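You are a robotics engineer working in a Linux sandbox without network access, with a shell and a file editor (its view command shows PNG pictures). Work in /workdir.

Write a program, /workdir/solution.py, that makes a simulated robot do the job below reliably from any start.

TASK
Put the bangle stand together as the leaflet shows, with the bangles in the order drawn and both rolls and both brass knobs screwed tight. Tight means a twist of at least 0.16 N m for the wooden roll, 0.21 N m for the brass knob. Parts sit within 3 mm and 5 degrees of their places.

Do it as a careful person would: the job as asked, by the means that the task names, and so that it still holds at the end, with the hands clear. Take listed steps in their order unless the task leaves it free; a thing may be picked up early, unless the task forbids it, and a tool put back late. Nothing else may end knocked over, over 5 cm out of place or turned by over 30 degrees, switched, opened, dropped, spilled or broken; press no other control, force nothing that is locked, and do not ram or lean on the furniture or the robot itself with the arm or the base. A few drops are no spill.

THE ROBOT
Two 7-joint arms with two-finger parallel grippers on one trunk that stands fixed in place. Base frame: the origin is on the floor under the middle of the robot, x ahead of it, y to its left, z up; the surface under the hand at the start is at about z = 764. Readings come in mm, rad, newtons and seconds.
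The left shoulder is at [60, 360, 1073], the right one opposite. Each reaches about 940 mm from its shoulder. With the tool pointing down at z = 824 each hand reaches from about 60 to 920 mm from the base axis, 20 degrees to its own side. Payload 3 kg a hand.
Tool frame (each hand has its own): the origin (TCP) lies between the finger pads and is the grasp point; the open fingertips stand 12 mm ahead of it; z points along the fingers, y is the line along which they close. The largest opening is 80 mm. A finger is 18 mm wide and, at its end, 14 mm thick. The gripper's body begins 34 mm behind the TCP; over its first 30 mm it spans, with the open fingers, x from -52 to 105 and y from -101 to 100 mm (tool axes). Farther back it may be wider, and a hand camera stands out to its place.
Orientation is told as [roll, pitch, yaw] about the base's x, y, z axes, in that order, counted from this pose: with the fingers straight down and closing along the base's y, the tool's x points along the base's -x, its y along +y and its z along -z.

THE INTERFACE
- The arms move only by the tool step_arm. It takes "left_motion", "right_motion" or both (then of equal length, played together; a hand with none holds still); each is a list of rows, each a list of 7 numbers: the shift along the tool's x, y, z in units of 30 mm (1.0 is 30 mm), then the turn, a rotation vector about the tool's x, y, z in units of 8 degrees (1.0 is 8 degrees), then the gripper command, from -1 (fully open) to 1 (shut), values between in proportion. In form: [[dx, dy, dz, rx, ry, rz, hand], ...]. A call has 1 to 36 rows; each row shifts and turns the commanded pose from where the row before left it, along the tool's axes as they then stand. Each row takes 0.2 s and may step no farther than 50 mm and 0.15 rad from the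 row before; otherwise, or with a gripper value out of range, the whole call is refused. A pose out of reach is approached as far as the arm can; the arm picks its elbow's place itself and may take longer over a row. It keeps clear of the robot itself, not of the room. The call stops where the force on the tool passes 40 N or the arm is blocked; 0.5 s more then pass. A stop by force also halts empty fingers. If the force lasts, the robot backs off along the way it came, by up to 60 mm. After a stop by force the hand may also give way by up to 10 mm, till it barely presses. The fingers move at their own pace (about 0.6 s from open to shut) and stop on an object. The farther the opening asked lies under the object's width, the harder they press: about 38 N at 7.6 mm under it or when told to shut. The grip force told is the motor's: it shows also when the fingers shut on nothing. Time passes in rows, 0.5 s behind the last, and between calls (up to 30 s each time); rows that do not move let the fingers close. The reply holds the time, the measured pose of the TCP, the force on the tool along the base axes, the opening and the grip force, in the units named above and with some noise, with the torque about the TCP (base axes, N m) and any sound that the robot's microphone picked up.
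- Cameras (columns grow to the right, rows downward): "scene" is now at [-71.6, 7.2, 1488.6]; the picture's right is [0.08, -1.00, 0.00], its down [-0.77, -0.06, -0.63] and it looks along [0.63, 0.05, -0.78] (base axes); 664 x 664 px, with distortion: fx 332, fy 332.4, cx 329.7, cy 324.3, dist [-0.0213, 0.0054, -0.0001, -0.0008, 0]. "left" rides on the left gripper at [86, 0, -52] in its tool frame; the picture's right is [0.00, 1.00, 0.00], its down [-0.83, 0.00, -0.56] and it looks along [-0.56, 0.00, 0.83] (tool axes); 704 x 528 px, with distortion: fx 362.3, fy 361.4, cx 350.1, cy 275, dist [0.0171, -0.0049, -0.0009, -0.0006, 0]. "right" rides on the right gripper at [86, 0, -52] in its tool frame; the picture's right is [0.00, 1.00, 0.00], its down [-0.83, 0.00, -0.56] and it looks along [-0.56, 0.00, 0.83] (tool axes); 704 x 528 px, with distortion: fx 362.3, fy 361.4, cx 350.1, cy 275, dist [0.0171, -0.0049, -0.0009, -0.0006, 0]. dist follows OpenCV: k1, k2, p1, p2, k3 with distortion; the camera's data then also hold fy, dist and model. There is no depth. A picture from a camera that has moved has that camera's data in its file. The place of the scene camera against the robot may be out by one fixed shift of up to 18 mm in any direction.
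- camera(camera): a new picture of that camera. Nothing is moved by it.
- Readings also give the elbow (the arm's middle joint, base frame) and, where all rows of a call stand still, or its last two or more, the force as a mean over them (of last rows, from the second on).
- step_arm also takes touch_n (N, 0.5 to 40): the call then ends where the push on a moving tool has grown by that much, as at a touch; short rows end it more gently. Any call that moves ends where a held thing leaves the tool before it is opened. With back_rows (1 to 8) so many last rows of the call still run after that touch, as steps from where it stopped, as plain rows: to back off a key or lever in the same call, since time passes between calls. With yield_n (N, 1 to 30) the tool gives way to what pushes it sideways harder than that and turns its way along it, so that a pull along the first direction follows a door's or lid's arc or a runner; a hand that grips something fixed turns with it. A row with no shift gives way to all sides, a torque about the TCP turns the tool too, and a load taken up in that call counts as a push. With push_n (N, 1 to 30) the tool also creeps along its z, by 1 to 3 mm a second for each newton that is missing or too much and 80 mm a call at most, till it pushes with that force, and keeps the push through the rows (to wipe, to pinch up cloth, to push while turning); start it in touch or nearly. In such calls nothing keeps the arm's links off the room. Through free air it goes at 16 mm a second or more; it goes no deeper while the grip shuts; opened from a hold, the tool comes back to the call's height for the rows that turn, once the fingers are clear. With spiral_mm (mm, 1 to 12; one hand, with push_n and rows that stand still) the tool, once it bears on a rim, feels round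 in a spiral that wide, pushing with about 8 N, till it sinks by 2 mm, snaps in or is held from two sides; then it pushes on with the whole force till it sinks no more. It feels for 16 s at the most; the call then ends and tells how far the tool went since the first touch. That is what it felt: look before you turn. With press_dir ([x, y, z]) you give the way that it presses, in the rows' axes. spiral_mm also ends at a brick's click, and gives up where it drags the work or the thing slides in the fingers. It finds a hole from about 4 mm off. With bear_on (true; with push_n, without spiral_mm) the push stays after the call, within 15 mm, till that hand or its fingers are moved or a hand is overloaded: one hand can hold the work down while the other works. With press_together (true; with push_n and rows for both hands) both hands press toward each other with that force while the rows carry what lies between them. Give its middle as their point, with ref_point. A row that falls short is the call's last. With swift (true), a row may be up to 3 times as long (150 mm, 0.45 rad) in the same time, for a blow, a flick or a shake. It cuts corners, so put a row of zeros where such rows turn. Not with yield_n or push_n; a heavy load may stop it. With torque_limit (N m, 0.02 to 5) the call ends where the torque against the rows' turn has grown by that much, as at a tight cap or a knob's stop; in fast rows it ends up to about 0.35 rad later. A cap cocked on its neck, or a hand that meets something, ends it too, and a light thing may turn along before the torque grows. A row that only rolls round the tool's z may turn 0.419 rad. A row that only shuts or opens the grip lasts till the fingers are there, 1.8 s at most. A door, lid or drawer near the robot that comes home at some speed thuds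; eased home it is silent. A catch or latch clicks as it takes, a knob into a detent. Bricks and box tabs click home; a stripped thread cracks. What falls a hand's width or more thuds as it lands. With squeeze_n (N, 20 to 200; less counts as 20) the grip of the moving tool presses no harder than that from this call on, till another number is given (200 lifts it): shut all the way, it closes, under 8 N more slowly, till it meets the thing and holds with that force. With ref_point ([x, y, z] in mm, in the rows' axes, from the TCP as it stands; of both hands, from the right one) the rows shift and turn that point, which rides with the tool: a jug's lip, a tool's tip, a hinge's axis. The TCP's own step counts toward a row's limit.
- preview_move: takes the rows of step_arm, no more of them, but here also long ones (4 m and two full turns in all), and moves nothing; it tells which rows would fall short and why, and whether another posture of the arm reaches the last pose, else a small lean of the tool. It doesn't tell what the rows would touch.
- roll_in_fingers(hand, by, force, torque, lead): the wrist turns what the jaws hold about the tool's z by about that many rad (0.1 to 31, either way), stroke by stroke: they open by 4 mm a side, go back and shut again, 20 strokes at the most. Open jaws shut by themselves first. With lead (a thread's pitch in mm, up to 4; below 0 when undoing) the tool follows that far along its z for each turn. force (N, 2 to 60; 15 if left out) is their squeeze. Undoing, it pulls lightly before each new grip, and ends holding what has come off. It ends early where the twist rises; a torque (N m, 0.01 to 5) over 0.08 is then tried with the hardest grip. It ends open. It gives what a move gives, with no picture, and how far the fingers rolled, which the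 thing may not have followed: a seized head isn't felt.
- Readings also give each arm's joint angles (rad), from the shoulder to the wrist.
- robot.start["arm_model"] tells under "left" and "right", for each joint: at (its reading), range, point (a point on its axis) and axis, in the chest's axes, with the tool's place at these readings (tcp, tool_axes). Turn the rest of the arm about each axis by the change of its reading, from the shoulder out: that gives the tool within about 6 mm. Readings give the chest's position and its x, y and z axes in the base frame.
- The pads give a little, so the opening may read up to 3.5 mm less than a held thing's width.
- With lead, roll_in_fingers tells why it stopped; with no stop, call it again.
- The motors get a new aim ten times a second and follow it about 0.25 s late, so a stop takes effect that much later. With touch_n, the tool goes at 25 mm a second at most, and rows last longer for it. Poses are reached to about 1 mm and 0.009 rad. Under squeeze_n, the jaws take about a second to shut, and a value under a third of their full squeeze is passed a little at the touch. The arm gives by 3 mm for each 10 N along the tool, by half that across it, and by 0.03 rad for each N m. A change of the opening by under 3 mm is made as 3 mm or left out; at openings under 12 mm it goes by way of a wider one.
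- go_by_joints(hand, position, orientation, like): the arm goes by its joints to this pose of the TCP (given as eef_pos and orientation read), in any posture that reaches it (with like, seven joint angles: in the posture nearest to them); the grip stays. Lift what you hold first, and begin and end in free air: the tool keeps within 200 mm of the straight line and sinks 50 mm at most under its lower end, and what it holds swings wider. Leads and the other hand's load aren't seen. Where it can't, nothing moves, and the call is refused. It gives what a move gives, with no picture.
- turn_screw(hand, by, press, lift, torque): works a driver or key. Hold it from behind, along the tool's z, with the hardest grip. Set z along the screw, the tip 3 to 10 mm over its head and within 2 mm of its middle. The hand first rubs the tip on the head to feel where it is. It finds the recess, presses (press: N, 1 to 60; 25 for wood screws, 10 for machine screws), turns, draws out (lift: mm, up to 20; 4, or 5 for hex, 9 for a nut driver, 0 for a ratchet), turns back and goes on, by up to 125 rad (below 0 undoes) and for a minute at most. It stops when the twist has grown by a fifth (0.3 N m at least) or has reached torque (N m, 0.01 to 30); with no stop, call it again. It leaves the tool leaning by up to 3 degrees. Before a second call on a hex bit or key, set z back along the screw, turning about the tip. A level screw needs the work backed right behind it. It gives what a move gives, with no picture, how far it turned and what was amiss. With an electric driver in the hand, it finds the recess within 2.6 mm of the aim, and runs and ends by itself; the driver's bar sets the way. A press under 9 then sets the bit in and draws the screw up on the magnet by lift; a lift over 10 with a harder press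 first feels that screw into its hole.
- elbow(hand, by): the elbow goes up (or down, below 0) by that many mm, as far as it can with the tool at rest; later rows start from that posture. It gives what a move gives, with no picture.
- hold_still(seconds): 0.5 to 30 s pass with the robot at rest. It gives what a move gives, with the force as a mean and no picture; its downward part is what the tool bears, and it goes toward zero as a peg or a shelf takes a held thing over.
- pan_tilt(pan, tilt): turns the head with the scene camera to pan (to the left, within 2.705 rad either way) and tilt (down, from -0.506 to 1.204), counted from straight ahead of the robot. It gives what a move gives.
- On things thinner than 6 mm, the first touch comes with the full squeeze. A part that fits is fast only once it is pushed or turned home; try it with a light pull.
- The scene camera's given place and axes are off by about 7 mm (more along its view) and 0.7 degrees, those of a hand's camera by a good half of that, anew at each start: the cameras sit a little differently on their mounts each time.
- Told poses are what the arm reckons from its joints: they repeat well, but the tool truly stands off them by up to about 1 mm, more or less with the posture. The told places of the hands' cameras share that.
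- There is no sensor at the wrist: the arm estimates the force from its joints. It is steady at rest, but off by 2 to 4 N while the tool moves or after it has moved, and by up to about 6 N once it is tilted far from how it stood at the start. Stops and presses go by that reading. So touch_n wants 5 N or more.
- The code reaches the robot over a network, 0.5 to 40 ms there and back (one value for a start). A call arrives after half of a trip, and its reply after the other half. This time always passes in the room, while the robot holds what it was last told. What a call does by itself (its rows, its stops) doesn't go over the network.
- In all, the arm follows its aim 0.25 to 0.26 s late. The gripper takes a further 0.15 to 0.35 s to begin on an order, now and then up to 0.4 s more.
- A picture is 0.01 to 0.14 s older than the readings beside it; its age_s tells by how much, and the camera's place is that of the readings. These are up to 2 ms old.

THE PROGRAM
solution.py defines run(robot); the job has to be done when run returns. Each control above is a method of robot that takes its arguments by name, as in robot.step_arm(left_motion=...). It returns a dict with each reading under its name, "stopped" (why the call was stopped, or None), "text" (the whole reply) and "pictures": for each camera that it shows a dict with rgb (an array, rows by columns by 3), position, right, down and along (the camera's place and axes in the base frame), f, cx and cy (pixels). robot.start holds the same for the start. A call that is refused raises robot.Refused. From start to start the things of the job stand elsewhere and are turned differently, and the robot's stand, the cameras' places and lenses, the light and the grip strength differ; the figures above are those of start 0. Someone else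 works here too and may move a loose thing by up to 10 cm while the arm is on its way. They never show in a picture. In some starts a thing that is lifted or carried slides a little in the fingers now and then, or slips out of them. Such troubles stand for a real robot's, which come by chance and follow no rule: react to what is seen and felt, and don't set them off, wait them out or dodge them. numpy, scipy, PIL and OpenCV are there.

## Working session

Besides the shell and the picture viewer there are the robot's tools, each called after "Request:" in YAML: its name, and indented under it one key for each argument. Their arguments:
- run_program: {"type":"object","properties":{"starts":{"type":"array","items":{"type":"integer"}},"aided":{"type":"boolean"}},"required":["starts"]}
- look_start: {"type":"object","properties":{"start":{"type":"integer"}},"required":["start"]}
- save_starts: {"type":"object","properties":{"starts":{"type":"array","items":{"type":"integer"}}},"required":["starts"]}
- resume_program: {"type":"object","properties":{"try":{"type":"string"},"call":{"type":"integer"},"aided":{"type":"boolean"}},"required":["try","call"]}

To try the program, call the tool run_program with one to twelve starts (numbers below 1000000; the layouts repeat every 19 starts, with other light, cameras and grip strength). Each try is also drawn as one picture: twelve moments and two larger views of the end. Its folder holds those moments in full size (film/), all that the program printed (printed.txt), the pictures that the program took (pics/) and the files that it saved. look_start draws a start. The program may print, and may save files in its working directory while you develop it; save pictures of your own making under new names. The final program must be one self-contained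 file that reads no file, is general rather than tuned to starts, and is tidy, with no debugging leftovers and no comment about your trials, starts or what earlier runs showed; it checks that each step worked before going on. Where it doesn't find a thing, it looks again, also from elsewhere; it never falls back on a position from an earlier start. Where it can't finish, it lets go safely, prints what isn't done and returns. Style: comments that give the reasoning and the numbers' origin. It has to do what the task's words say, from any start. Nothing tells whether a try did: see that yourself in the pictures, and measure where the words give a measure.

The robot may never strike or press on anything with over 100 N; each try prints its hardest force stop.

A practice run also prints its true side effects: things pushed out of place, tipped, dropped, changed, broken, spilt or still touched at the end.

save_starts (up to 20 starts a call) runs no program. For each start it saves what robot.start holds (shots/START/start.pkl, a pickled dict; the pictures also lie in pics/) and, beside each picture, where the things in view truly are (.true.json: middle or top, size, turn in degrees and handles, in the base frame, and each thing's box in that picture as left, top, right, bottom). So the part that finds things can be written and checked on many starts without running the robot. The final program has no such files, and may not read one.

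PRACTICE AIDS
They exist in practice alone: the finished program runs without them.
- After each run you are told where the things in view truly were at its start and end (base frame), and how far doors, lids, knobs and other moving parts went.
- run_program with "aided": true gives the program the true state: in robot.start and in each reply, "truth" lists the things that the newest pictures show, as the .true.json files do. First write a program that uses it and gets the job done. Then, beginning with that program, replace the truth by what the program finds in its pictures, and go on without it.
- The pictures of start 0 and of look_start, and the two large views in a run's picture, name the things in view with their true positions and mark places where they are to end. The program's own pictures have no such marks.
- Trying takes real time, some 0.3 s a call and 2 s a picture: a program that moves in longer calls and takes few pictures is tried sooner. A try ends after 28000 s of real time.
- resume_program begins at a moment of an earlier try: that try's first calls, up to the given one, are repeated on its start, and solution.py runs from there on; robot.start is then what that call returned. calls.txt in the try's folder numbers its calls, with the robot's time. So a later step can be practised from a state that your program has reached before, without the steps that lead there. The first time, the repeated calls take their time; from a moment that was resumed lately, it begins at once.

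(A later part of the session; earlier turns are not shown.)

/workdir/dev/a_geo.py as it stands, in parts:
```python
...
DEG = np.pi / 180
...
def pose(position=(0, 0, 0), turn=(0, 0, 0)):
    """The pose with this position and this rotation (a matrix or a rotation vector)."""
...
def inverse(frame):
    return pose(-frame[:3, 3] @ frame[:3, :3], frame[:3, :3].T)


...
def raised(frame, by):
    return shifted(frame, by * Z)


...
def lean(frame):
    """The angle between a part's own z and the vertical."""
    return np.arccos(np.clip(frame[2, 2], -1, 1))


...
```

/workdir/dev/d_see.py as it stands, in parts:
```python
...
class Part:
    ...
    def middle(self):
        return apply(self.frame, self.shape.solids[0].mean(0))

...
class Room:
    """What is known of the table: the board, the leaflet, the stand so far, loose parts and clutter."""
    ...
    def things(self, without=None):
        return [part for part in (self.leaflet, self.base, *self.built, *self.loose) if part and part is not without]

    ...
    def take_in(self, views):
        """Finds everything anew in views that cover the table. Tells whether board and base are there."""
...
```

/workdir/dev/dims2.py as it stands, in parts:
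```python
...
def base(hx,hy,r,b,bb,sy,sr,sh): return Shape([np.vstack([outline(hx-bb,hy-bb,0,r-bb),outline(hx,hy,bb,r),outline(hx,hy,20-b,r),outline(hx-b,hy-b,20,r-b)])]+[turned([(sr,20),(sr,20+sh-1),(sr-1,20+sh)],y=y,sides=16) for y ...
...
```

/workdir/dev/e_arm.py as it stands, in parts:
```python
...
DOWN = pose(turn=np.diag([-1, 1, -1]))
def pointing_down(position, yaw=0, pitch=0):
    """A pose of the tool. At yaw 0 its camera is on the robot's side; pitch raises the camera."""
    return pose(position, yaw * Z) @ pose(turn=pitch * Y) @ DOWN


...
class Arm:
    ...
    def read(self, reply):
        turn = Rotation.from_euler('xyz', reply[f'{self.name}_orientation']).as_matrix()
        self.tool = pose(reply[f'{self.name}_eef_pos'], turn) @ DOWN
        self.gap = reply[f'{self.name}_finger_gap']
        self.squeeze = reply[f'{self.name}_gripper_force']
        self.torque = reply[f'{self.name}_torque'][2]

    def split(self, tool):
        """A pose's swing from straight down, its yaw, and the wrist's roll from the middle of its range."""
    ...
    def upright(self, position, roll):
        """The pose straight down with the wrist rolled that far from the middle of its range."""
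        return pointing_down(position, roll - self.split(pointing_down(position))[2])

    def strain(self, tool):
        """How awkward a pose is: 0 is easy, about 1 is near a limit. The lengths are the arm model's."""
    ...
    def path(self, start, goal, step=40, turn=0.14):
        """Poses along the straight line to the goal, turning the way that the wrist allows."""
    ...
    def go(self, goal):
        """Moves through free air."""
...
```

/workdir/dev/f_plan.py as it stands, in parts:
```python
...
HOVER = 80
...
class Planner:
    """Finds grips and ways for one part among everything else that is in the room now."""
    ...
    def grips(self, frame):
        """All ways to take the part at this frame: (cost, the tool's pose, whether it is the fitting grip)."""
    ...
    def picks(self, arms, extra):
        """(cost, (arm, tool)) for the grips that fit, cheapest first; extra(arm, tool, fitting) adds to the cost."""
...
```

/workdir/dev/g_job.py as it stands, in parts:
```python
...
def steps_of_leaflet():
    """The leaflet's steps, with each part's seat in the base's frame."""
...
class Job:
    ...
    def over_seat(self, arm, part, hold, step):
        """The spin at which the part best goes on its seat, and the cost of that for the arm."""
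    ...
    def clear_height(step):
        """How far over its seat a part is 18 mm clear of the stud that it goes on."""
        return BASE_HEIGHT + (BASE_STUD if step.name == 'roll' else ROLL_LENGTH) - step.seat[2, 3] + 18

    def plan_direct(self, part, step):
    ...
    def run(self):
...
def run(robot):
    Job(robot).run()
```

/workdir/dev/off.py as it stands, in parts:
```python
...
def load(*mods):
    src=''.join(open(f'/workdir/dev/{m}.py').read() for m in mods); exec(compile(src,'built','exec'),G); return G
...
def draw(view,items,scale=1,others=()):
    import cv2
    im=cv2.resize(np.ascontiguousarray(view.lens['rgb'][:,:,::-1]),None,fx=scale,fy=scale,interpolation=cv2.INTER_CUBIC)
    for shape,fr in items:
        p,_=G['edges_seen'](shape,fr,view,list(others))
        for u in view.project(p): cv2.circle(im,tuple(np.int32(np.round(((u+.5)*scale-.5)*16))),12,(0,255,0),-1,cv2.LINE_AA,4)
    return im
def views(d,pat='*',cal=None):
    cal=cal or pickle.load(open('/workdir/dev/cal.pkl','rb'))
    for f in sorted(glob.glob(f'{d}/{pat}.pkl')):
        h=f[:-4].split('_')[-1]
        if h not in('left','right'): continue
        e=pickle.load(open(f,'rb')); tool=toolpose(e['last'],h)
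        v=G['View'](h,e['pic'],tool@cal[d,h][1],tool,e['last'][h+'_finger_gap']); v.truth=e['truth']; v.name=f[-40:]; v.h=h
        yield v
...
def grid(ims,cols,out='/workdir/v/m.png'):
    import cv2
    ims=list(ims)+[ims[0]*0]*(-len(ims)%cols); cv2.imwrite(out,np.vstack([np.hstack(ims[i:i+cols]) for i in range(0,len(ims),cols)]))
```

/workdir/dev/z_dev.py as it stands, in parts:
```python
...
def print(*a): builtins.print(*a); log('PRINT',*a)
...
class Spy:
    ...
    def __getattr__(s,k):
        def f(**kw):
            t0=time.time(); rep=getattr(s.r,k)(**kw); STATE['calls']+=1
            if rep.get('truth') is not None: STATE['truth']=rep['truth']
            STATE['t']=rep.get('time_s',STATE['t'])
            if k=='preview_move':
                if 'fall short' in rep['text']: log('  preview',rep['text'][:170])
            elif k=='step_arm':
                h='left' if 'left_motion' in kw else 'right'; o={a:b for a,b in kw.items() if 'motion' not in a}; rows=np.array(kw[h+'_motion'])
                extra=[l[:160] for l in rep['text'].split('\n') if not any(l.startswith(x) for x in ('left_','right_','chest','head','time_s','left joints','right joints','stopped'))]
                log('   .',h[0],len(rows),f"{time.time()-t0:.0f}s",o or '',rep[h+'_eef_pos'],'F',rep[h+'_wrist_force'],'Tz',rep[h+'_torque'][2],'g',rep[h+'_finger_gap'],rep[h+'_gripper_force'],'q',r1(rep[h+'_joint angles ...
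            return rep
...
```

```bash
cd /workdir/dev; cat g_job.py
```

```text
# ---------------------------------------------------------------- the job

Step = collections.namedtuple('Step', 'name where seat')


def steps_of_leaflet():
    """The leaflet's steps, with each part's seat in the base's frame."""
    sides = {'left': STUD_Y, 'right': -STUD_Y}
    bangles = [('red', 'blue'), ('yellow', 'white'), ('green', 'purple')]
    layers = [(('roll', 'roll'), BASE_HEIGHT)] + [
        ([f'{colour} bangle' for colour in pair], BASE_HEIGHT + layer * BANGLE_HEIGHT) for layer, pair in enumerate(bangles)]
    steps = [Step(name, side, pose((0, sides[side], z))) for names, z in layers for name, side in zip(names, sides)]
    return (steps + [Step('bar', 'top', pose((BASE_HEIGHT + ROLL_BODY) * Z))]
            + [Step('knob', side, pose((0, y, BASE_HEIGHT + ROLL_BODY + BAR_HEIGHT))) for side, y in sides.items()])


UPRIGHT, LYING = np.eye(4), on_its_side(0, 0)
# The twists that the task asks for (N m), and what is added for the error of the arm's torque reading.
TIGHT, TWIST_DOUBT = {'roll': 0.16, 'knob': 0.21}, 0.1
# A stroke runs between these rolls of the wrist, which keep 0.65 rad from the last joint's ends.
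STROKE = 2.2
# A part drops onto its stud until the threads meet, four turns of 1.25 mm before it is home.
THREAD_ANGLE, THREAD_PITCH = 8 * np.pi, 1.25


class Job:
    def __init__(self, robot):
        self.robot, self.room = robot, Room()
        self.arms = [Arm(robot, 'left'), Arm(robot, 'right')]
        self.surveys = 0
        # The part that is on the stand but not yet checked or tight, and how far it has been screwed.
        self.pending, self.screwed = None, 0

    # ------------------------------------------------------------ moving and looking

    def travel(self, arm, goal):
        self.make_room_for(arm)
        for corner in Planner(self.room, arm.held).way(arm, arm.aim, goal, arm.hold if arm.held else None):
            arm.go(corner)

    def park(self, arm):
        if mismatch(arm.tool, arm.rest)[0] > 20:
            corners = [arm.rest]
            if self.room.board:
                corners = Planner(self.room).way(arm, arm.aim, arm.rest)
            for corner in corners:
                arm.go(corner)

    def make_room_for(self, arm):
        self.park(self.arms[self.arms[0] is arm])

    def survey(self):
        """Each hand looks down on its half of the table and ahead to the back, from other places each time."""
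        x, y = self.room.board.middle[:2] if self.room.board else (640, -20)
        dx, dy = [(0, 0), (-60, 50), (30, -70)][self.surveys % 3]
        self.surveys += 1
        views = []
        for arm in self.arms:
            self.park(arm)
        for arm in self.arms:
            arm.fingers(80)
            for ahead, aside, pitch in ((x - 55, 215, 34), (min(x + 95, 700), 170, 12)):
                arm.go(pointing_down((min(ahead + dx, 710), y + arm.side * (aside + dy), 1080), 0, pitch * DEG))
                views.append(arm.look())
            arm.go(arm.rest)
        if not self.room.take_in(views):
            raise Trouble('the base is not in sight')

    def inspect(self, arm, part):
        """Looks at a loose part and its neighbours from just above."""
        view, name = arm.look(), part.name
        score = self.room.refine(part, [view], 4, 5)
        if score < (0.6 if part.kind == 'bar' else 0.45) or self.room.name_by_hue(part, [view]) < 0.25 or part.name != name:
            raise Trouble(f'the {name} is not where it was')
        for other in self.room.loose:
            if other is not part and np.linalg.norm(other.middle - part.middle) < 120:
                before = other.frame
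                if not view.inside(view.project(other.cloud)).all() or self.room.refine(other, [view], 3, 3) < 0.5:
                    other.frame = before

    def see_held(self, arm, view):
        """Finds how the part lies in the fingers, which leave it free to slide and to swing about their line."""
        for error in ((2.5, 0.4, 2.5, 0.7, 4, 0.7), (8, 0.5, 8, 1, 14, 1)):
            frame, score = fit(arm.held.shape, view.tool @ arm.hold, [view], error, view.tool)
            if score > 0.45:
                arm.hold = inverse(view.tool) @ frame
                return True
        return False

    def see_stand(self, arm, view, about=None):
        """Finds the stand anew; it may have been turned clockwise about a stud that was screwed on."""
        room = self.room
        held = [(arm.held.shape, view.tool @ arm.hold, 1.5)] if arm.held else []
        level = pose([*room.base.frame[:2, 3], TABLE_Z + BOARD_HEIGHT], (heading(room.base.frame[:3, 1]) - np.pi / 2) * Z)
        best = None, 0
        for angle in [0] if about is None else np.arange(0, -150, -8) * DEG:
            change = spun(level, angle, about) @ inverse(room.base.frame)
            others = [(part.shape, change @ part.frame, 1) for part in room.built] + held
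            result = fit(room.base.shape, change @ room.base.frame, [view], (4, 4, 0.7, 0.15, 0.15, 3), others=others)
            best = max(best, result, key=lambda each: each[1])
            if best[1] > 0.45 and angle < -10 * DEG:
                break
        if best[1] < SEEN:
            raise Trouble('the stand is not where it was')
        room.move_stand(best[0])
        if sum(part.kind == 'roll' and part is not self.pending for part in room.built) == 2:
            # The rolls are what further parts go on, and nearer to them than the base is.
            others = [part.occluder for part in room.built if part.kind != 'roll'] + held
            frame, score = fit(SHAPES['rolls'], best[0], [view], (1, 1, 0.5, 0.1, 0.1, 0.5), others=others)
            if score > SEEN:
                room.move_stand(frame)

    # ------------------------------------------------------------ fetching a part

    def over_seat(self, arm, part, hold, step):
        """The spin at which the part best goes on its seat, and the cost of that for the arm."""
        seat, back = self.room.base.frame @ step.seat, inverse(hold)

        def cost(spin):
            tool = raised(seat @ pose(turn=spin * Z), self.clear_height(step)) @ back
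            if part.kind in TIGHT:
                return arm.strain(arm.upright(tool[:3, 3], 0)) + abs(arm.split(tool)[2] - STROKE) / 10
            return arm.strain(tool) + abs(arm.split(tool)[2]) / 20

        return min((cost(spin), spin) for spin in np.arange(0, 360, 180 if part.kind == 'bar' else 5) * DEG)[::-1]

    @staticmethod
    def clear_height(step):
        """How far over its seat a part is 18 mm clear of the stud that it goes on."""
        return BASE_HEIGHT + (BASE_STUD if step.name == 'roll' else ROLL_LENGTH) - step.seat[2, 3] + 18

    def plan_direct(self, part, step):
        seat = raised(self.room.base.frame @ step.seat, self.clear_height(step))
        onward = {arm: 2 * arm.strain(arm.upright(seat[:3, 3] + GRIP_HEIGHTS[part.kind][0] * Z, 0)) for arm in self.arms}
        picks = Planner(self.room, part).picks(self.arms, lambda arm, _, fitting: onward[arm] if fitting else np.inf)
        for _, (arm, tool) in itertools.islice(picks, 8):
            hold = inverse(tool) @ part.frame
            spin, cost = self.over_seat(arm, part, hold, step)
            self.make_room_for(arm)
            hover = raised(tool, HOVER)
            if cost < np.inf and arm.reaches([hover, tool, hover, seat @ pose(turn=spin * Z) @ inverse(hold)]):
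                return Plan(arm, part, tool, None)
        return None

    def plan_move(self, part, step, stance):
        """A grip with which the part can be set down at a free spot, upright or lying."""
        planner, axis = Planner(self.room, part), part.frame[:3, 2]

        def tilt_after(_, tool, __):
            angle = np.arccos(np.clip(-tool[:3, 2] @ axis, -1, 1)) - lean(stance)
            return abs(angle) / 2 if abs(angle) < 62 * DEG else np.inf

        spots, previews = None, 0
        for _, (arm, tool) in itertools.islice(planner.picks(self.arms, tilt_after), 25):
            spots = spots or planner.spots(self.arms, self.room.base.frame @ step.seat, stance)
            places = [place for _, place in itertools.islice(planner.places(arm, inverse(tool) @ part.frame, spots), 2)]
            if places and previews < 10:
                self.make_room_for(arm)
                previews += 1
                there = [raised(tool, HOVER), tool, raised(tool, HOVER)]
                if arm.reaches(there) and any(arm.reaches(there + [raised(place, HOVER), place]) for place in places):
                    return Plan(arm, part, tool, stance)
        return None

    def plans(self, step):
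        """Ways to get on with a step, the shortest first (None where there is no such way)."""
        seat = (self.room.base.frame @ step.seat)[:3, 3]
        parts = sorted((part for part in self.room.loose if part.name == step.name),
                       key=lambda part: (part.middle - seat) @ self.room.base.frame[:3, 1] * -np.sign(step.seat[1, 3]))
        if not parts:
            raise Trouble(f'no {step.name} is in sight')
        for part in parts:
            yield self.plan_direct(part, step)
            yield self.plan_move(part, step, UPRIGHT)
            if lean(part.frame) > 1:
                yield self.plan_move(part, step, LYING)
        # No finger fits beside the part: its neighbours have to go first.
        for other in sorted(self.room.loose, key=lambda other: np.linalg.norm(other.middle - parts[0].middle))[1:4]:
            yield self.plan_move(other, step, LYING if 1 < lean(other.frame) < 2 else UPRIGHT)

    def fetch(self, step):
        """Gets the step's part straight into a hand that reaches its seat, by way of free spots if need be."""
        inspected = None
        for _ in range(14):
            plan = next(filter(None, self.plans(step)), None)
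            if not plan:
                raise Trouble(f'no grip fits the {step.name}')
            arm, part, hover = plan.arm, plan.part, raised(plan.tool, HOVER)
            known = part is inspected and apart(arm.tool, hover) < 40
            if arm.opening != opening_for(part):
                arm.fingers(opening_for(part))
            self.travel(arm, hover)
            if not known:
                self.inspect(arm, part)
                inspected = part
                continue
            self.take(arm, part, plan.tool)
            if plan.stance is None:
                return arm
            self.set_down(arm, step, plan.stance)
            inspected = None
        raise Trouble(f'the {step.name} does not get nearer to its seat')

    def take(self, arm, part, tool):
        left = arm.lower(HOVER)
        if 0 < left < 3:
            arm.go(raised(arm.tool, 1.5))
        if left >= 3 or not arm.grip(part):
            arm.release(part)
            arm.go(raised(tool, HOVER))
            raise Trouble(f'the fingers did not get the {part.name}')
        self.room.loose.remove(part)
        arm.held, arm.hold = part, inverse(tool) @ part.frame
        arm.go(raised(tool, 35))

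    def set_down(self, arm, step, stance):
        """Sets the held part down at a free spot."""
        part = arm.held
        self.see_held(arm, arm.look())
        planner = Planner(self.room, part)
        spots = planner.spots(self.arms, self.room.base.frame @ step.seat, stance)
        places = (tool for _, tool in itertools.islice(planner.places(arm, arm.hold, spots), 12))
        tool = next((tool for tool in places if arm.reaches([raised(tool, HOVER), tool])), None)
        if tool is None:
            raise Trouble(f'there is no place to set the {part.name} down')
        before = arm.hold
        self.travel(arm, raised(tool, 30))
        if self.see_held(arm, arm.look()) and mismatch(before, arm.hold)[1] < 25 * DEG:
            tool = tool @ before @ inverse(arm.hold)
            arm.go(raised(tool, 30))
        left = arm.lower(34)
        if left > 10:
            arm.go(raised(tool, 40))
            raise Trouble(f'something is in the way of the {part.name}')
        part.frame = arm.tool @ arm.hold
        part.frame = self.room.rested(part)
        arm.release(part)
        self.room.loose.append(part)
        arm.go(raised(arm.tool, HOVER))

    # ------------------------------------------------------------ fitting a part

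    def line_up(self, arm, step):
        """Brings the held part straight over its seat, by what one picture shows of both.

        Gives the pose that the tool would have with the part on its seat.
        """
        part, height = arm.held, self.clear_height(step)
        spin = pose(turn=self.over_seat(arm, part, arm.hold, step)[0] * Z)

        def seated():
            return self.room.base.frame @ step.seat @ spin @ inverse(arm.hold)

        self.travel(arm, raised(seated(), height))
        for _ in range(4):
            view = arm.look()
            if not self.see_held(arm, view):
                raise Trouble(f'the {part.name} cannot be made out in the fingers')
            tcp = inverse(arm.hold)[:3, 3] - GRIP_HEIGHTS[part.kind][0] * Z
            if arm.hold[2, 2] > -np.cos(10 * DEG) or np.hypot(*tcp[:2]) > (20 if part.kind == 'bar' else 6) or not -2.5 < tcp[2] < 8:
                raise Trouble(f'the {part.name} has slid in the fingers')
            self.see_stand(arm, view)
            if np.less(mismatch(arm.tool, raised(seated(), height)), (3, 0.04)).all():
                return seated()
            self.travel(arm, raised(seated(), height))
        raise Trouble(f'the {part.name} does not come into line')

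    def come_down(self, arm, step, depth):
        """Lines the held part up and lowers it until it touches, or to a depth under its stud's tip.

        Gives how far it is then over its seat, and the tool's pose for the seat.
        """
        seated, tip = self.line_up(arm, step), self.clear_height(step) - 18
        arm.settle(raised(seated, tip + 4))
        arm.lower(4 + depth)
        return arm.tool[2, 3] - seated[2, 3], seated

    def let_go_on_stand(self, arm, step, height=0):
        part = arm.held
        arm.release(part)
        part.frame = raised(self.room.base.frame @ step.seat, height)
        self.room.built.append(part)
        self.pending = part

    def put_on(self, step):
        """Fetches the step's part and leaves it on the stand."""
        arm = self.fetch(step)
        part, tip = arm.held, self.clear_height(step) - 18
        for attempt in range(4):
            if part.kind == 'bangle':
                # The palm would meet the stud, so the bangle falls the last 2 to 4 cm, guided by the roll.
                depth = 29 + GRIP_HEIGHTS['bangle'][0]
                height, seated = self.come_down(arm, step, depth)
                if height < tip - depth + 3:
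                    arm.settle(raised(seated, tip - depth))
                    return self.let_go_on_stand(arm, step)
            elif part.kind == 'bar':
                height, seated = self.come_down(arm, step, tip + 3)
                if height < 2:
                    return self.let_go_on_stand(arm, step)
            else:
                height, seated = self.come_down(arm, step, tip)
                arm.play([arm.aim] * 4, push_n=10)
                if arm.tool[2, 3] - seated[2, 3] > tip - 3.5 and attempt:
                    arm.play([arm.aim] * 4, push_n=10, spiral_mm=3)
                height = arm.tool[2, 3] - seated[2, 3]
                if height <= tip - 3.5:
                    return self.start_thread(arm, step, height)
            arm.go(raised(arm.tool, tip + 18 - height))
        raise Trouble(f'the {part.name} does not go onto its stud')

    def start_thread(self, arm, step, height):
        """Makes the first stroke in the grip that brought the part, about the part's own axis."""
        axis, start = (arm.tool @ arm.hold)[:3, 3], arm.split(arm.tool)[2]
        part, arm.held = arm.held, None
        arm.play([spun(arm.aim, -angle, axis) for angle in np.arange(0.135, start + STROKE, 0.135)], push_n=10)
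        self.screwed = start - arm.split(arm.tool)[2]
        arm.held = part
        self.let_go_on_stand(arm, step, height)

    def see_on_stand(self, arm, step):
        """Looks at the pending part. Gives its pose in its seat's frame."""
        part, view = self.pending, arm.look()
        about = part.frame[:3, 3] if part.kind in TIGHT else None
        self.see_stand(arm, view, about)
        seat = self.room.base.frame @ step.seat
        guess = raised(seat, np.clip(part.frame[2, 3] - seat[2, 3], 0, 6))
        error = (2, 2, 2, 2.5, 2.5, 0.5) if part.kind == 'bangle' else (1, 1, 2, 0.7, 0.7, 0.5)
        frame, score = fit(part.shape, guess, [view], error, others=self.room.occluders(part))
        if score < SEEN or self.room.name_by_hue(Part(part.kind, frame), [view]) < 0.2:
            self.room.built.remove(part)
            self.pending = None
            raise Trouble(f'the {part.name} is not on its seat')
        part.frame = frame
        return inverse(seat) @ frame

    def arm_for(self, place):
        """The arm that is at a place already, or else the one that reaches it more easily."""
        return min(self.arms, key=lambda arm: arm.strain(arm.upright(place, 0)) - (apart(arm.tool, pose(place)) < 30))

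    def tighten(self, step):
        """Screws the pending part home, stroke by stroke.

        The hand presses the stand onto the board, where friction holds it up to about 0.5 N m.
        Beyond that the whole stand turns along, so the thread cannot be stripped.
        """
        part = self.pending
        grip_height = GRIP_HEIGHTS[part.kind][0] + 0.5
        arm = self.arm_for(part.frame[:3, 3] + grip_height * Z)
        if apart(arm.tool, part.frame) > 8:
            arm.fingers(opening_for(part))
            self.travel(arm, arm.upright(part.frame[:3, 3] + (grip_height + 50) * Z, STROKE))
        twist = 0
        for _ in range(24):
            roll = arm.split(arm.tool)[2]
            arm.go(arm.upright([*arm.tool[:2, 3], max(arm.tool[2, 3], part.frame[2, 3] + grip_height + 10)], roll))
            slow = self.screwed > THREAD_ANGLE - 1.5
            if twist < TIGHT[part.kind] + TWIST_DOUBT and roll < (-1 if slow else STROKE - 0.3):
                arm.play(arm.rolled(roll - STROKE, 0.41))
            place = self.see_on_stand(arm, step)
            if twist >= TIGHT[part.kind] + TWIST_DOUBT:
                if place[2, 3] > 2.5:
                    raise Trouble(f'the {part.name} is stuck above its seat')
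                print(f'The {step.where} {part.name} took a twist of {twist:.2f} N m.')
                return
            roll = arm.split(arm.tool)[2]
            arm.settle(arm.upright([*part.frame[:2, 3], part.frame[2, 3] - min(place[2, 3], 0) + grip_height], roll))
            if not arm.grip(part):
                arm.release(part)
                raise Trouble(f'the fingers did not get the {part.name} on its stud')
            angle = 1.0 if slow else min(roll + STROKE, THREAD_ANGLE - 1.2 - self.screwed)
            stop = arm.play(arm.rolled(angle, 0.06 if slow else 0.41), push_n=15, torque_limit=0.3)
            twist = 0
            if stop or slow:
                arm.play(arm.rolled(0.06, 0.03) + [arm.rolled(0.06, 1)[-1]] * 4, push_n=18)
                twist = arm.torque
            self.screwed += roll - arm.split(arm.tool)[2]
            arm.release(part)
            if stop or slow:
                # The torque reading drifts as the arm moves, so its zero is taken in the same pose.
                arm.play([arm.aim] * 4)
                twist -= arm.torque
        raise Trouble(f'the {part.name} does not get tight')

    def check(self, step):
        """Makes sure that the pending bangle or bar lies on its seat."""
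        part = self.pending
        above = (self.room.base.frame @ step.seat)[:3, 3] + (self.clear_height(step) + 5) * Z
        arm = self.arm_for(above)
        if apart(arm.tool, pose(above)) < 25:
            arm.go(pose([*arm.tool[:2, 3], above[2]], arm.tool[:3, :3]))
        else:
            self.travel(arm, arm.upright(above, 0))
        place = self.see_on_stand(arm, step)
        if np.linalg.norm(place[:3, 3]) > 2.5 or lean(place) > 4 * DEG:
            print(f'The {part.name} sits {np.linalg.norm(place[:3, 3]):.1f} mm off.')

    # ------------------------------------------------------------ the whole

    def do(self, step):
        if not self.pending:
            self.put_on(step)
        if self.pending.kind in TIGHT:
            self.tighten(step)
        else:
            self.check(step)
        self.pending.frame = self.room.base.frame @ step.seat
        self.pending = None

    def empty_hands(self, step):
        for arm in self.arms:
            if arm.held:
                upright = (arm.tool @ arm.hold)[2, 2] > 0.7 or arm.held.kind in ('bangle', 'bar')
                self.set_down(arm, step, UPRIGHT if upright else LYING)
            elif arm.opening < 20:
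                arm.fingers(80)

    def run(self):
        steps, failures, fresh = steps_of_leaflet(), 0, False
        for arm in self.arms:
            arm.go(raised(arm.aim, max(0, 1080 - arm.aim[2, 3])))
        while steps and failures < 7:
            try:
                if not fresh:
                    self.empty_hands(steps[0])
                    self.survey()
                    fresh = True
                self.do(steps[0])
                steps, failures = steps[1:], 0
            except Trouble as trouble:
                print(f'Trying again, as {trouble}.')
                failures, fresh = failures + 1, False
        for arm in self.arms:
            self.park(arm)
        if steps:
            print('Not done:', ', '.join(f'{step.where} {step.name}' for step in steps))


def run(robot):
    Job(robot).run()
```

```bash
cd /workdir/dev; cat off.py t10.py t13.py; ls ../runs/009_start95 | head -50; python3 -c "
import pickle
d=pickle.load(open('../runs/009_start95/room.pk','rb')); print(d.keys()); print(d['hue'])
"; ls ../shots | head -30
```

```text
import sys,pickle,glob,os,time
import numpy as np
G={}
def load(*mods):
    src=''.join(open(f'/workdir/dev/{m}.py').read() for m in mods); exec(compile(src,'built','exec'),G); return G
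R0=np.diag([-1.,1,-1])
def P(position,R):
    T=np.eye(4); T[:3,:3]=R; T[:3,3]=position; return T
from scipy.spatial.transform import Rotation as Rot
def campose(p): 
    u,_,vt=np.linalg.svd(np.array([p['right'],p['down'],p['along']]).T); return P(p['position'],u@vt)
def toolpose(r,h): return P(r[h+'_eef_pos'],Rot.from_euler('xyz',r[h+'_orientation']).as_matrix()@R0)
def truepose(t):
    n=t['name'].split()[-1]; c=np.array(t['centre']); yaw=np.radians(t['yaw']+90)
    h=dict(base=16,bangle=7,bar=6,knob=10.5,roll=44.5,board=4.5)[n]
    z=t['foot_top_z'][0] if t['tilt']==0 else c[2]-h
    return n,P([c[0],c[1],z],Rot.from_rotvec([0,0,yaw]).as_matrix())
def draw(view,items,scale=1,others=()):
    import cv2
    im=cv2.resize(np.ascontiguousarray(view.lens['rgb'][:,:,::-1]),None,fx=scale,fy=scale,interpolation=cv2.INTER_CUBIC)
    for shape,fr in items:
        p,_=G['edges_seen'](shape,fr,view,list(others))
        for u in view.project(p): cv2.circle(im,tuple(np.int32(np.round(((u+.5)*scale-.5)*16))),12,(0,255,0),-1,cv2.LINE_AA,4)
    return im
def views(d,pat='*',cal=None):
    cal=cal or pickle.load(open('/workdir/dev/cal.pkl','rb'))
    for f in sorted(glob.glob(f'{d}/{pat}.pkl')):
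        h=f[:-4].split('_')[-1]
        if h not in('left','right'): continue
        e=pickle.load(open(f,'rb')); tool=toolpose(e['last'],h)
        v=G['View'](h,e['pic'],tool@cal[d,h][1],tool,e['last'][h+'_finger_gap']); v.truth=e['truth']; v.name=f[-40:]; v.h=h
        yield v
def crop(v,im,c,half,scale):
    import cv2
    u=v.project(np.array(c,float))*scale; return cv2.getRectSubPix(im,(2*half,2*half),tuple(map(float,u)))[::-1,::-1]
def grid(ims,cols,out='/workdir/v/m.png'):
    import cv2
    ims=list(ims)+[ims[0]*0]*(-len(ims)%cols); cv2.imwrite(out,np.vstack([np.hstack(ims[i:i+cols]) for i in range(0,len(ims),cols)]))
from off import *
import cv2
g=load('a_geo','b_shapes','c_fit','d_see'); globals().update({k:v for k,v in g.items() if not k.startswith('__')})
for d in sorted(glob.glob('/workdir/runs/009_*'))[int(sys.argv[1]):int(sys.argv[2])]:
    V=list(views(d,'sv*',pickle.load(open('calf.pkl','rb')))); TT=[t for v in V for t in v.truth]; t0=time.time()
    room=Room(); ok=room.take_in(V); o=[]
    for p in [room.board]+room.things():
        c=apply(p.frame,[96.5,0,0] if p.kind=='leaflet' else p.shape.middle)
        e=min([np.linalg.norm(c[:2]-t['centre'][:2]) for t in TT if t['name'].endswith(p.name)]+[999])
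        o.append(f"{p.name.split()[0]} {getattr(p,"score",0):.2f}/{e:.1f}"+(f" L{lean(p.frame)/DEG:.0f}" if lean(p.frame)>.03 else ''))
    print(d[-8:],f'{time.time()-t0:.0f}s',' | '.join(o),flush=True)
from off import *
import cv2
g=load('a_geo','b_shapes','c_fit','d_see'); globals().update({k:v for k,v in g.items() if not k.startswith('__')})
cal=pickle.load(open('calf.pkl','rb')); rng=np.random.default_rng(0)
for d in sorted(glob.glob('/workdir/runs/009_*'))[int(sys.argv[1]):int(sys.argv[2])]:
    V=list(views(d,'sv*',cal)); room=Room(); room.take_in(V); o=[]
    im=np.zeros((530,720,3),np.float32); n=np.zeros((530,720,1))
    for v in V:
        a,m=v.from_above(v.rgb); im+=a*m[...,None]; n+=m[...,None]
    im=np.uint8(im/np.maximum(n,1))[:,:,::-1].copy()
    for p in room.clutter: 
        i,j=np.int32((p[:2]-MAP_CORNER)/CELL); im[i,j]=(0,255,0) if p[2]<850 else (255,0,255)
    cv2.imwrite(f'/tmp/cl_{d[-3:]}.png',im[::-1,::-1])
    pickle.dump(dict(board=room.board.frame,leaflet=room.leaflet.frame,base=room.base.frame,loose=[(p.kind,p.name,p.frame) for p in room.loose],clutter=room.clutter,hue=room.board_hue),open(d+'/room.pk','wb'))
    for v in views(d,'hov*',cal):
        k=v.name.split('_')[-2]; p=min([p for p in room.loose if p.kind==k],key=lambda p:apart(p.frame,v.tool)); nm=p.name
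        s=room.refine(p,[v],4,4); h=room.name_by_hue(p,[v]); c=apply(p.frame,p.shape.middle)
        e=min([c-t['centre'] for t in v.truth if t['name'].endswith(k)],key=np.linalg.norm)
        o.append(f"{p.name.split()[0]}{'!' if nm!=p.name else ''} {s:.2f} h{h:.1f} {np.hypot(*e[:2]):.1f},{e[2]:.0f}"+(f" L{lean(p.frame)/DEG:.0f}" if lean(p.frame)>.03 else ''))
    print(d[-8:],' | '.join(o),flush=True)
base0_left.pkl
base0_right.pkl
base1_left.pkl
base1_right.pkl
base2_left.pkl
base2_right.pkl
base3_left.pkl
base3_right.pkl
calls.txt
film
film.png
hov0_bangle_left.pkl
hov0_bar_right.pkl
hov1_bangle_left.pkl
hov1_bangle_right.pkl
hov2_bangle_left.pkl
hov2_bangle_right.pkl
hov3_bangle_right.pkl
hov3_roll_left.pkl
hov4_knob_left.pkl
hov4_roll_right.pkl
hov5_knob_right.pkl
log.txt
pics
printed.txt
room.pk
scene.pkl
solution.py
sv0_left.pkl
sv0_right.pkl
sv1_left.pkl
sv1_right.pkl
dict_keys(['board', 'leaflet', 'base', 'loose', 'clutter', 'hue'])
{'left': array([0.3084513, 0.5625664], dtype=float32), 'right': array([0.28913993, 0.54417115], dtype=float32)}
0
1
10
11
12
13
14
15
16
17
18
19
2
3
4
5
6
7
8
9
```

```bash
cd /workdir/dev; cat > t14.py <<'EOF'
# offline planner test with an ideal robot and no pictures
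from off import *
g=load('a_geo','b_shapes','c_fit','d_see','e_arm','f_plan','g_job'); globals().update({k:v for k,v in g.items() if not k.startswith('__')})
class Fake:
    class Refused(Exception): pass
    def __init__(s):
        s.T={'left':pointing_down((620,248,1047)),'right':pointing_down((614,-240,1042))}; s.gap={'left':80,'right':80}; s.sq={'left':0,'right':0}; s.n=0; s.rows=0; s.start=s.rep()
    def rep(s,stop=None):
        r={'stopped':stop,'text':'ok'}
        for h,T in s.T.items():
            r[h+'_eef_pos']=T[:3,3]; r[h+'_orientation']=Rotation.from_matrix((T@inverse(DOWN))[:3,:3]).as_euler('xyz'); r[h+'_finger_gap']=s.gap[h]; r[h+'_gripper_force']=s.sq[h]; r[h+'_torque']=[0,0,0]
        return r
    def step_arm(s,**k):
        h='left' if 'left_motion' in k else 'right'; s.n+=1
        assert 1<=len(k[h+'_motion'])<=36
        for r in k[h+'_motion']:
            r=np.array(r); s.rows+=1
            assert np.linalg.norm(r[:3])*30<=50,r
            a=np.linalg.norm(r[3:6])*8*DEG
            assert a<=0.15 or (a<=0.419 and np.abs(r[:5]).max()<1e-9),r
            s.T[h]=s.T[h]@pose(r[:3]*30,r[3:6]*8*DEG); s.gap[h]=(1-r[6])*40
        return s.rep()
    def preview_move(s,**k): return {'text':'ok'}
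def r1(v,n=0): return np.round(np.array(v,float),n).tolist()
def tool_s(arm,T):
    sw,yaw,roll=arm.split(T); return f"{arm.name[0]}{r1(T[:3,3])} sw{r1(sw[:2]/DEG,0)} roll{roll:.1f} st{arm.strain(T):.1f}"
Arm.look=lambda s:None
Arm.holds=lambda s,p:True
Job.inspect=lambda *a:None
Job.see_held=lambda *a:True
Job.see_stand=lambda *a:None
Job.tighten=lambda *a:None
Job.see_on_stand=lambda *a:np.eye(4)
def survey(j):
    d=pickle.load(open(D+'/room.pk','rb')); r=j.room
    if r.board: raise SystemExit('trouble')
    for a in j.arms: a.go(a.rest)
    r.board,r.leaflet,r.base=[Part(k,d[k]) for k in('board','leaflet','base')]; r.clutter=d['clutter']
    for k,n,f in d['loose']:
        p=Part(k,f); p.name=n; r.loose.append(p)
Job.survey=survey
_take=Job.take
def take(j,arm,part,tool):
    print('  take',part.name,r1(part.middle),f'L{lean(part.frame)/DEG:.0f}',tool_s(arm,tool),f'cpu{time.process_time()-t0:.0f}'); _take(j,arm,part,tool)
Job.take=take
_sd=Job.set_down
def sd(j,arm,step,st):
    _sd(j,arm,step,st); p=j.room.loose[-1]; print('    set',r1(p.middle),f'L{lean(p.frame)/DEG:.0f}',tool_s(arm,raised(arm.tool,-HOVER)))
Job.set_down=sd
for D in sorted(glob.glob('/workdir/runs/009_*'))[int(sys.argv[1]):int(sys.argv[2])]:
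    print(D); t0=time.process_time(); f=Fake()
    try: Job(f).run()
    except SystemExit as e: print(e)
    print('calls',f.n,'rows',f.rows,f'cpu {time.process_time()-t0:.0f}',flush=True)
EOF
export OMP_NUM_THREADS=1 OPENBLAS_NUM_THREADS=1; timeout 500 python3 t14.py 0 1
```

```text
/workdir/runs/009_start100
  take roll [821.0, 160.0, 794.0] L90 l[812.0, 145.0, 794.0] sw[39.0, -22.0] roll-0.1 st0.4 cpu2
    set [800.0, 186.0, 816.0] L0 l[800.0, 187.0, 829.0] sw[-45.0, 0.0] roll-1.5 st0.1
  take roll [800.0, 186.0, 816.0] L0 l[800.0, 187.0, 833.0] sw[0.0, -0.0] roll-0.6 st0.2 cpu5
    set [754.0, 171.0, 816.0] L0 l[755.0, 172.0, 829.0] sw[0.0, 0.0] roll-0.8 st0.0
  take roll [754.0, 171.0, 816.0] L0 l[755.0, 172.0, 833.0] sw[0.0, -0.0] roll-0.8 st0.0 cpu8
    set [754.0, 171.0, 816.0] L0 l[755.0, 172.0, 829.0] sw[0.0, 0.0] roll-0.8 st0.0
  take roll [754.0, 171.0, 816.0] L0 l[755.0, 172.0, 833.0] sw[-0.0, -0.0] roll-0.8 st0.0 cpu10
    set [754.0, 171.0, 816.0] L0 l[755.0, 172.0, 829.0] sw[0.0, 0.0] roll-0.8 st0.0
  take roll [754.0, 171.0, 816.0] L0 l[755.0, 172.0, 833.0] sw[-0.0, -0.0] roll-0.8 st0.0 cpu13
    set [754.0, 171.0, 816.0] L0 l[755.0, 172.0, 829.0] sw[0.0, 0.0] roll-0.8 st0.0
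  take roll [754.0, 171.0, 816.0] L0 l[755.0, 172.0, 833.0] sw[-0.0, -0.0] roll-0.8 st0.0 cpu15
    set [754.0, 171.0, 816.0] L0 l[755.0, 172.0, 829.0] sw[0.0, 0.0] roll-0.8 st0.0
  take roll [754.0, 171.0, 816.0] L0 l[755.0, 172.0, 833.0] sw[-0.0, -0.0] roll-0.8 st0.0 cpu18
    set [754.0, 171.0, 816.0] L0 l[755.0, 172.0, 829.0] sw[0.0, 0.0] roll-0.8 st0.0
Trying again, as the roll does not get nearer to its seat.
trouble
calls 76 rows 343 cpu 19
```

```bash
cd /workdir/dev; cat > /tmp/d1.py <<'EOF'
import sys; sys.path.insert(0,'/workdir/dev'); sys.argv=['',0,0]
exec(open('/workdir/dev/t14.py').read())
D='/workdir/runs/009_start100'; j=Job(Fake()); j.survey(); step=steps_of_leaflet()[0]
p=[p for p in j.room.loose if p.kind=='roll'][0]; p.frame=pose((754,171,773))
seat=raised(j.room.base.frame@step.seat,j.clear_height(step)); print(seat.round(2))
for a in j.arms: print(a.strain(a.upright(seat[:3,3]+60*Z,0)))
pl=Planner(j.room,p); print(sum(f for c,t,f in pl.grips(p.frame)))
for c,(a,t) in itertools.islice(pl.picks(j.arms,lambda a,_,f:0 if f else np.inf),3): print(c,tool_s(a,t),j.over_seat(a,p,inverse(t)@p.frame,step))
print(j.plan_direct(p,step))
EOF
python3 /tmp/d1.py
```

```text
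[[  1.     0.     0.   905.44]
 [ -0.     1.    -0.    91.91]
 [ -0.     0.     1.   814.03]
 [  0.     0.     0.     1.  ]]
inf
inf
24
0.2509100657592027 l[754.0, 171.0, 833.0] sw[0.0, -0.0] roll1.1 st0.0 (np.float64(0.0), np.float64(inf))
0.2718166156499291 l[754.0, 171.0, 833.0] sw[0.0, -0.0] roll0.8 st0.0 (np.float64(0.0), np.float64(inf))
0.2936332312998583 l[754.0, 171.0, 833.0] sw[0.0, -0.0] roll0.5 st0.0 (np.float64(0.0), np.float64(inf))
None
```

```bash
cd /workdir/dev; export OMP_NUM_THREADS=1 OPENBLAS_NUM_THREADS=1; (python3 t13.py 0 4 > /tmp/a.txt 2>&1 &  python3 t13.py 4 8 > /tmp/b.txt 2>&1; wait); cat /tmp/a.txt /tmp/b.txt; python3 -c "
import pickle,glob
for f in sorted(glob.glob('../runs/009_*/room.pk')):
    d=pickle.load(open(f,'rb')); print(f,d['base'][:3,3].round(),d['board'][:3,3].round(),d['leaflet'][:3,3].round(),len(d['loose']))
"
```

```text
start100 yellow 0.59 h1.9 0.5,0 | bar 0.72 h0.5 0.6,-2 | blue 0.66 h2.0 0.8,-1 | red 0.73 h2.0 0.4,-1 | purple 0.78 h1.6 0.4,-0 | green 0.63 h2.0 0.8,-1 | white 0.69 h2.0 0.5,-0 | roll 0.62 h1.0 0.6,-0 L90 | knob 0.70 h0.9 0.6,0 | roll 0.67 h1.0 0.7,-1 L90 | knob 0.69 h0.9 0.4,0
start101 red 0.72 h2.0 0.2,0 | bar 0.78 h0.7 0.5,-1 | yellow 0.65 h1.8 0.3,0 | green 0.71 h2.0 0.1,-0 | blue 0.64 h2.0 1.6,-0 | white 0.71 h2.0 0.4,1 | purple 0.63 h2.0 1.5,0 | roll 0.64 h1.0 0.7,-1 L90 | knob 0.76 h0.9 1.0,1 | roll 0.64 h1.0 0.4,1 L90 | knob 0.69 h0.8 1.1,0
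start103 yellow 0.64 h1.9 1.2,0 | bar 0.83 h0.8 0.2,-1 | blue 0.66 h2.0 0.1,-1 | red 0.66 h1.9 0.6,-0 | purple 0.69 h2.0 0.4,-1 | green 0.59 h2.0 1.5,-3 L10 | white 0.67 h2.0 0.5,-0 | roll 0.64 h1.0 1.1,-1 L90 | knob 0.54 h0.9 0.4,0 | roll 0.69 h1.0 0.7,-1 L90 | knob 0.73 h1.0 0.6,0
start110 yellow 0.52 h1.8 1.1,-0 | bar 0.85 h0.7 0.7,-1 | blue 0.62 h2.0 0.5,-1 | red 0.65 h2.0 0.9,-1 | purple 0.68 h1.6 0.9,-1 | green 0.60 h2.0 0.4,-0 | white 0.69 h2.0 0.4,-0 | roll 0.58 h1.0 1.1,-1 L90 | knob 0.60 h0.8 1.7,-3 | roll 0.59 h1.0 0.8,0 L90 | knob 0.75 h0.9 0.6,0
_start95 yellow 0.71 h1.6 0.5,0 | bar 0.78 h0.8 0.5,-1 | blue 0.69 h2.0 0.6,-1 | red 0.66 h1.9 0.6,-1 | purple 0.70 h1.9 0.2,-1 | green 0.63 h1.9 1.1,-1 | white 0.63 h2.0 1.2,-0 L12 | roll 0.60 h1.0 0.7,-1 L90 | knob 0.64 h0.9 0.5,0 | roll 0.58 h1.0 1.3,-0 L90 | knob 0.57 h0.9 0.5,0
_start96 yellow 0.65 h1.8 0.8,-0 | bar 0.79 h1.0 0.3,-0 | blue 0.67 h2.0 0.5,-0 | red 0.60 h2.0 0.2,-1 | purple 0.72 h1.7 1.0,-0 | green 0.62 h1.8 0.8,-1 | white 0.70 h2.0 0.9,0 | roll 0.67 h1.0 0.9,-0 L90 | knob 0.65 h0.9 0.4,0 | roll 0.59 h1.0 1.6,-1 L90 | knob 0.70 h1.0 0.6,0
_start97 yellow 0.70 h2.0 0.9,0 | bar 0.79 h0.8 0.4,-1 | blue 0.65 h2.0 0.6,-1 | red 0.65 h1.9 0.6,-1 | purple 0.66 h1.8 1.0,-1 | green 0.63 h2.0 0.4,-0 | white 0.63 h2.0 0.9,0 L11 | roll 0.60 h1.0 1.3,-1 L90 | knob 0.66 h0.9 0.8,0 | roll 0.64 h1.0 1.1,-1 L90 | knob 0.61 h0.9 0.8,0
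_start98 yellow 0.75 h1.5 0.9,-0 | bar 0.81 h0.8 0.5,-1 | blue 0.73 h2.0 1.0,-1 | red 0.68 h1.9 0.6,-1 | purple 0.69 h2.0 0.9,-0 | green 0.65 h2.0 1.1,-0 | white 0.59 h2.0 0.8,-1 | roll 0.71 h0.9 1.7,-0 L90 | knob 0.74 h0.8 0.9,0 | roll 0.57 h0.8 1.3,1 | knob 0.64 h0.9 1.0,0
../runs/009_start100/room.pk [905.  34. 764.] [679.  22. 763.] [889. 135. 765.] 11
../runs/009_start101/room.pk [595.  18. 773.] [630.  20. 762.] [852. 152. 765.] 11
../runs/009_start103/room.pk [695. -81. 772.] [730. -81. 762.] [942.  -6. 764.] 11
../runs/009_start110/room.pk [544. -30. 773.] [579. -30. 762.] [794.  64. 762.] 11
../runs/009_start95/room.pk [593.  70. 773.] [628.  70. 761.] [848. 196. 763.] 11
../runs/009_start96/room.pk [544.  21. 773.] [579.  21. 763.] [767. 110. 763.] 11
../runs/009_start97/room.pk [595. -30. 772.] [630. -30. 763.] [848.  85. 765.] 11
../runs/009_start98/room.pk [544.  20. 772.] [579.  19. 764.] [795. 131. 764.] 11
```

```bash
cd /workdir/dev; export OMP_NUM_THREADS=1 OPENBLAS_NUM_THREADS=1; cat > /tmp/d2.py <<'EOF'
import sys; sys.path.insert(0,'/workdir/dev')
from off import *
import cv2
g=load('a_geo','b_shapes','c_fit','d_see'); globals().update({k:v for k,v in g.items() if not k.startswith('__')})
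d='/workdir/runs/009_start100'
V=list(views(d,'sv*',pickle.load(open('/workdir/dev/calf.pkl','rb'))))
_s=Room.search
def s(self,kind,*a):
    r=_s(self,kind,*a); print(kind,[(round(float(p.score),2),p.middle.round()) for p in r]); return r
Room.search=s
room=Room(); room.take_in(V)
print([(t['name'],t['centre']) for t in V[0].truth if 'base' in t['name'] or 'leaf' in t['name']])
grid([draw(v,[(p.shape,p.frame) for p in room.things()],1)[::-1,::-1] for v in V],2)
EOF
python3 /tmp/d2.py
```

```text
board [(0.66, array([714.,  98., 767.]))]
leaflet [(0.6, array([959., 131., 898.]))]
base [(0.61, array([907.,  37., 774.])), (0.56, array([647.,  25., 782.])), (0.38, array([721., 610., 774.]))]
bar [(0.76, array([786.,  31., 778.]))]
bangle [(0.78, array([ 586., -278.,  780.])), (0.7, array([666., 298., 780.])), (0.69, array([ 661., -158.,  780.])), (0.69, array([661., 202., 780.])), (0.67, array([ 459., -206.,  771.])), (0.59, array([570., 298., 780.]))]
knob [(0.71, array([ 755., -228.,  789.])), (0.67, array([755., 272., 788.]))]
roll [(0.55, array([821., 160., 794.])), (0.42, array([ 922., -120.,  784.]))]
[('bangle stand base', [645.0, 20.0, 789.0]), ('bangle stand leaflet', [985.0, 129.0, 897.0])]
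```

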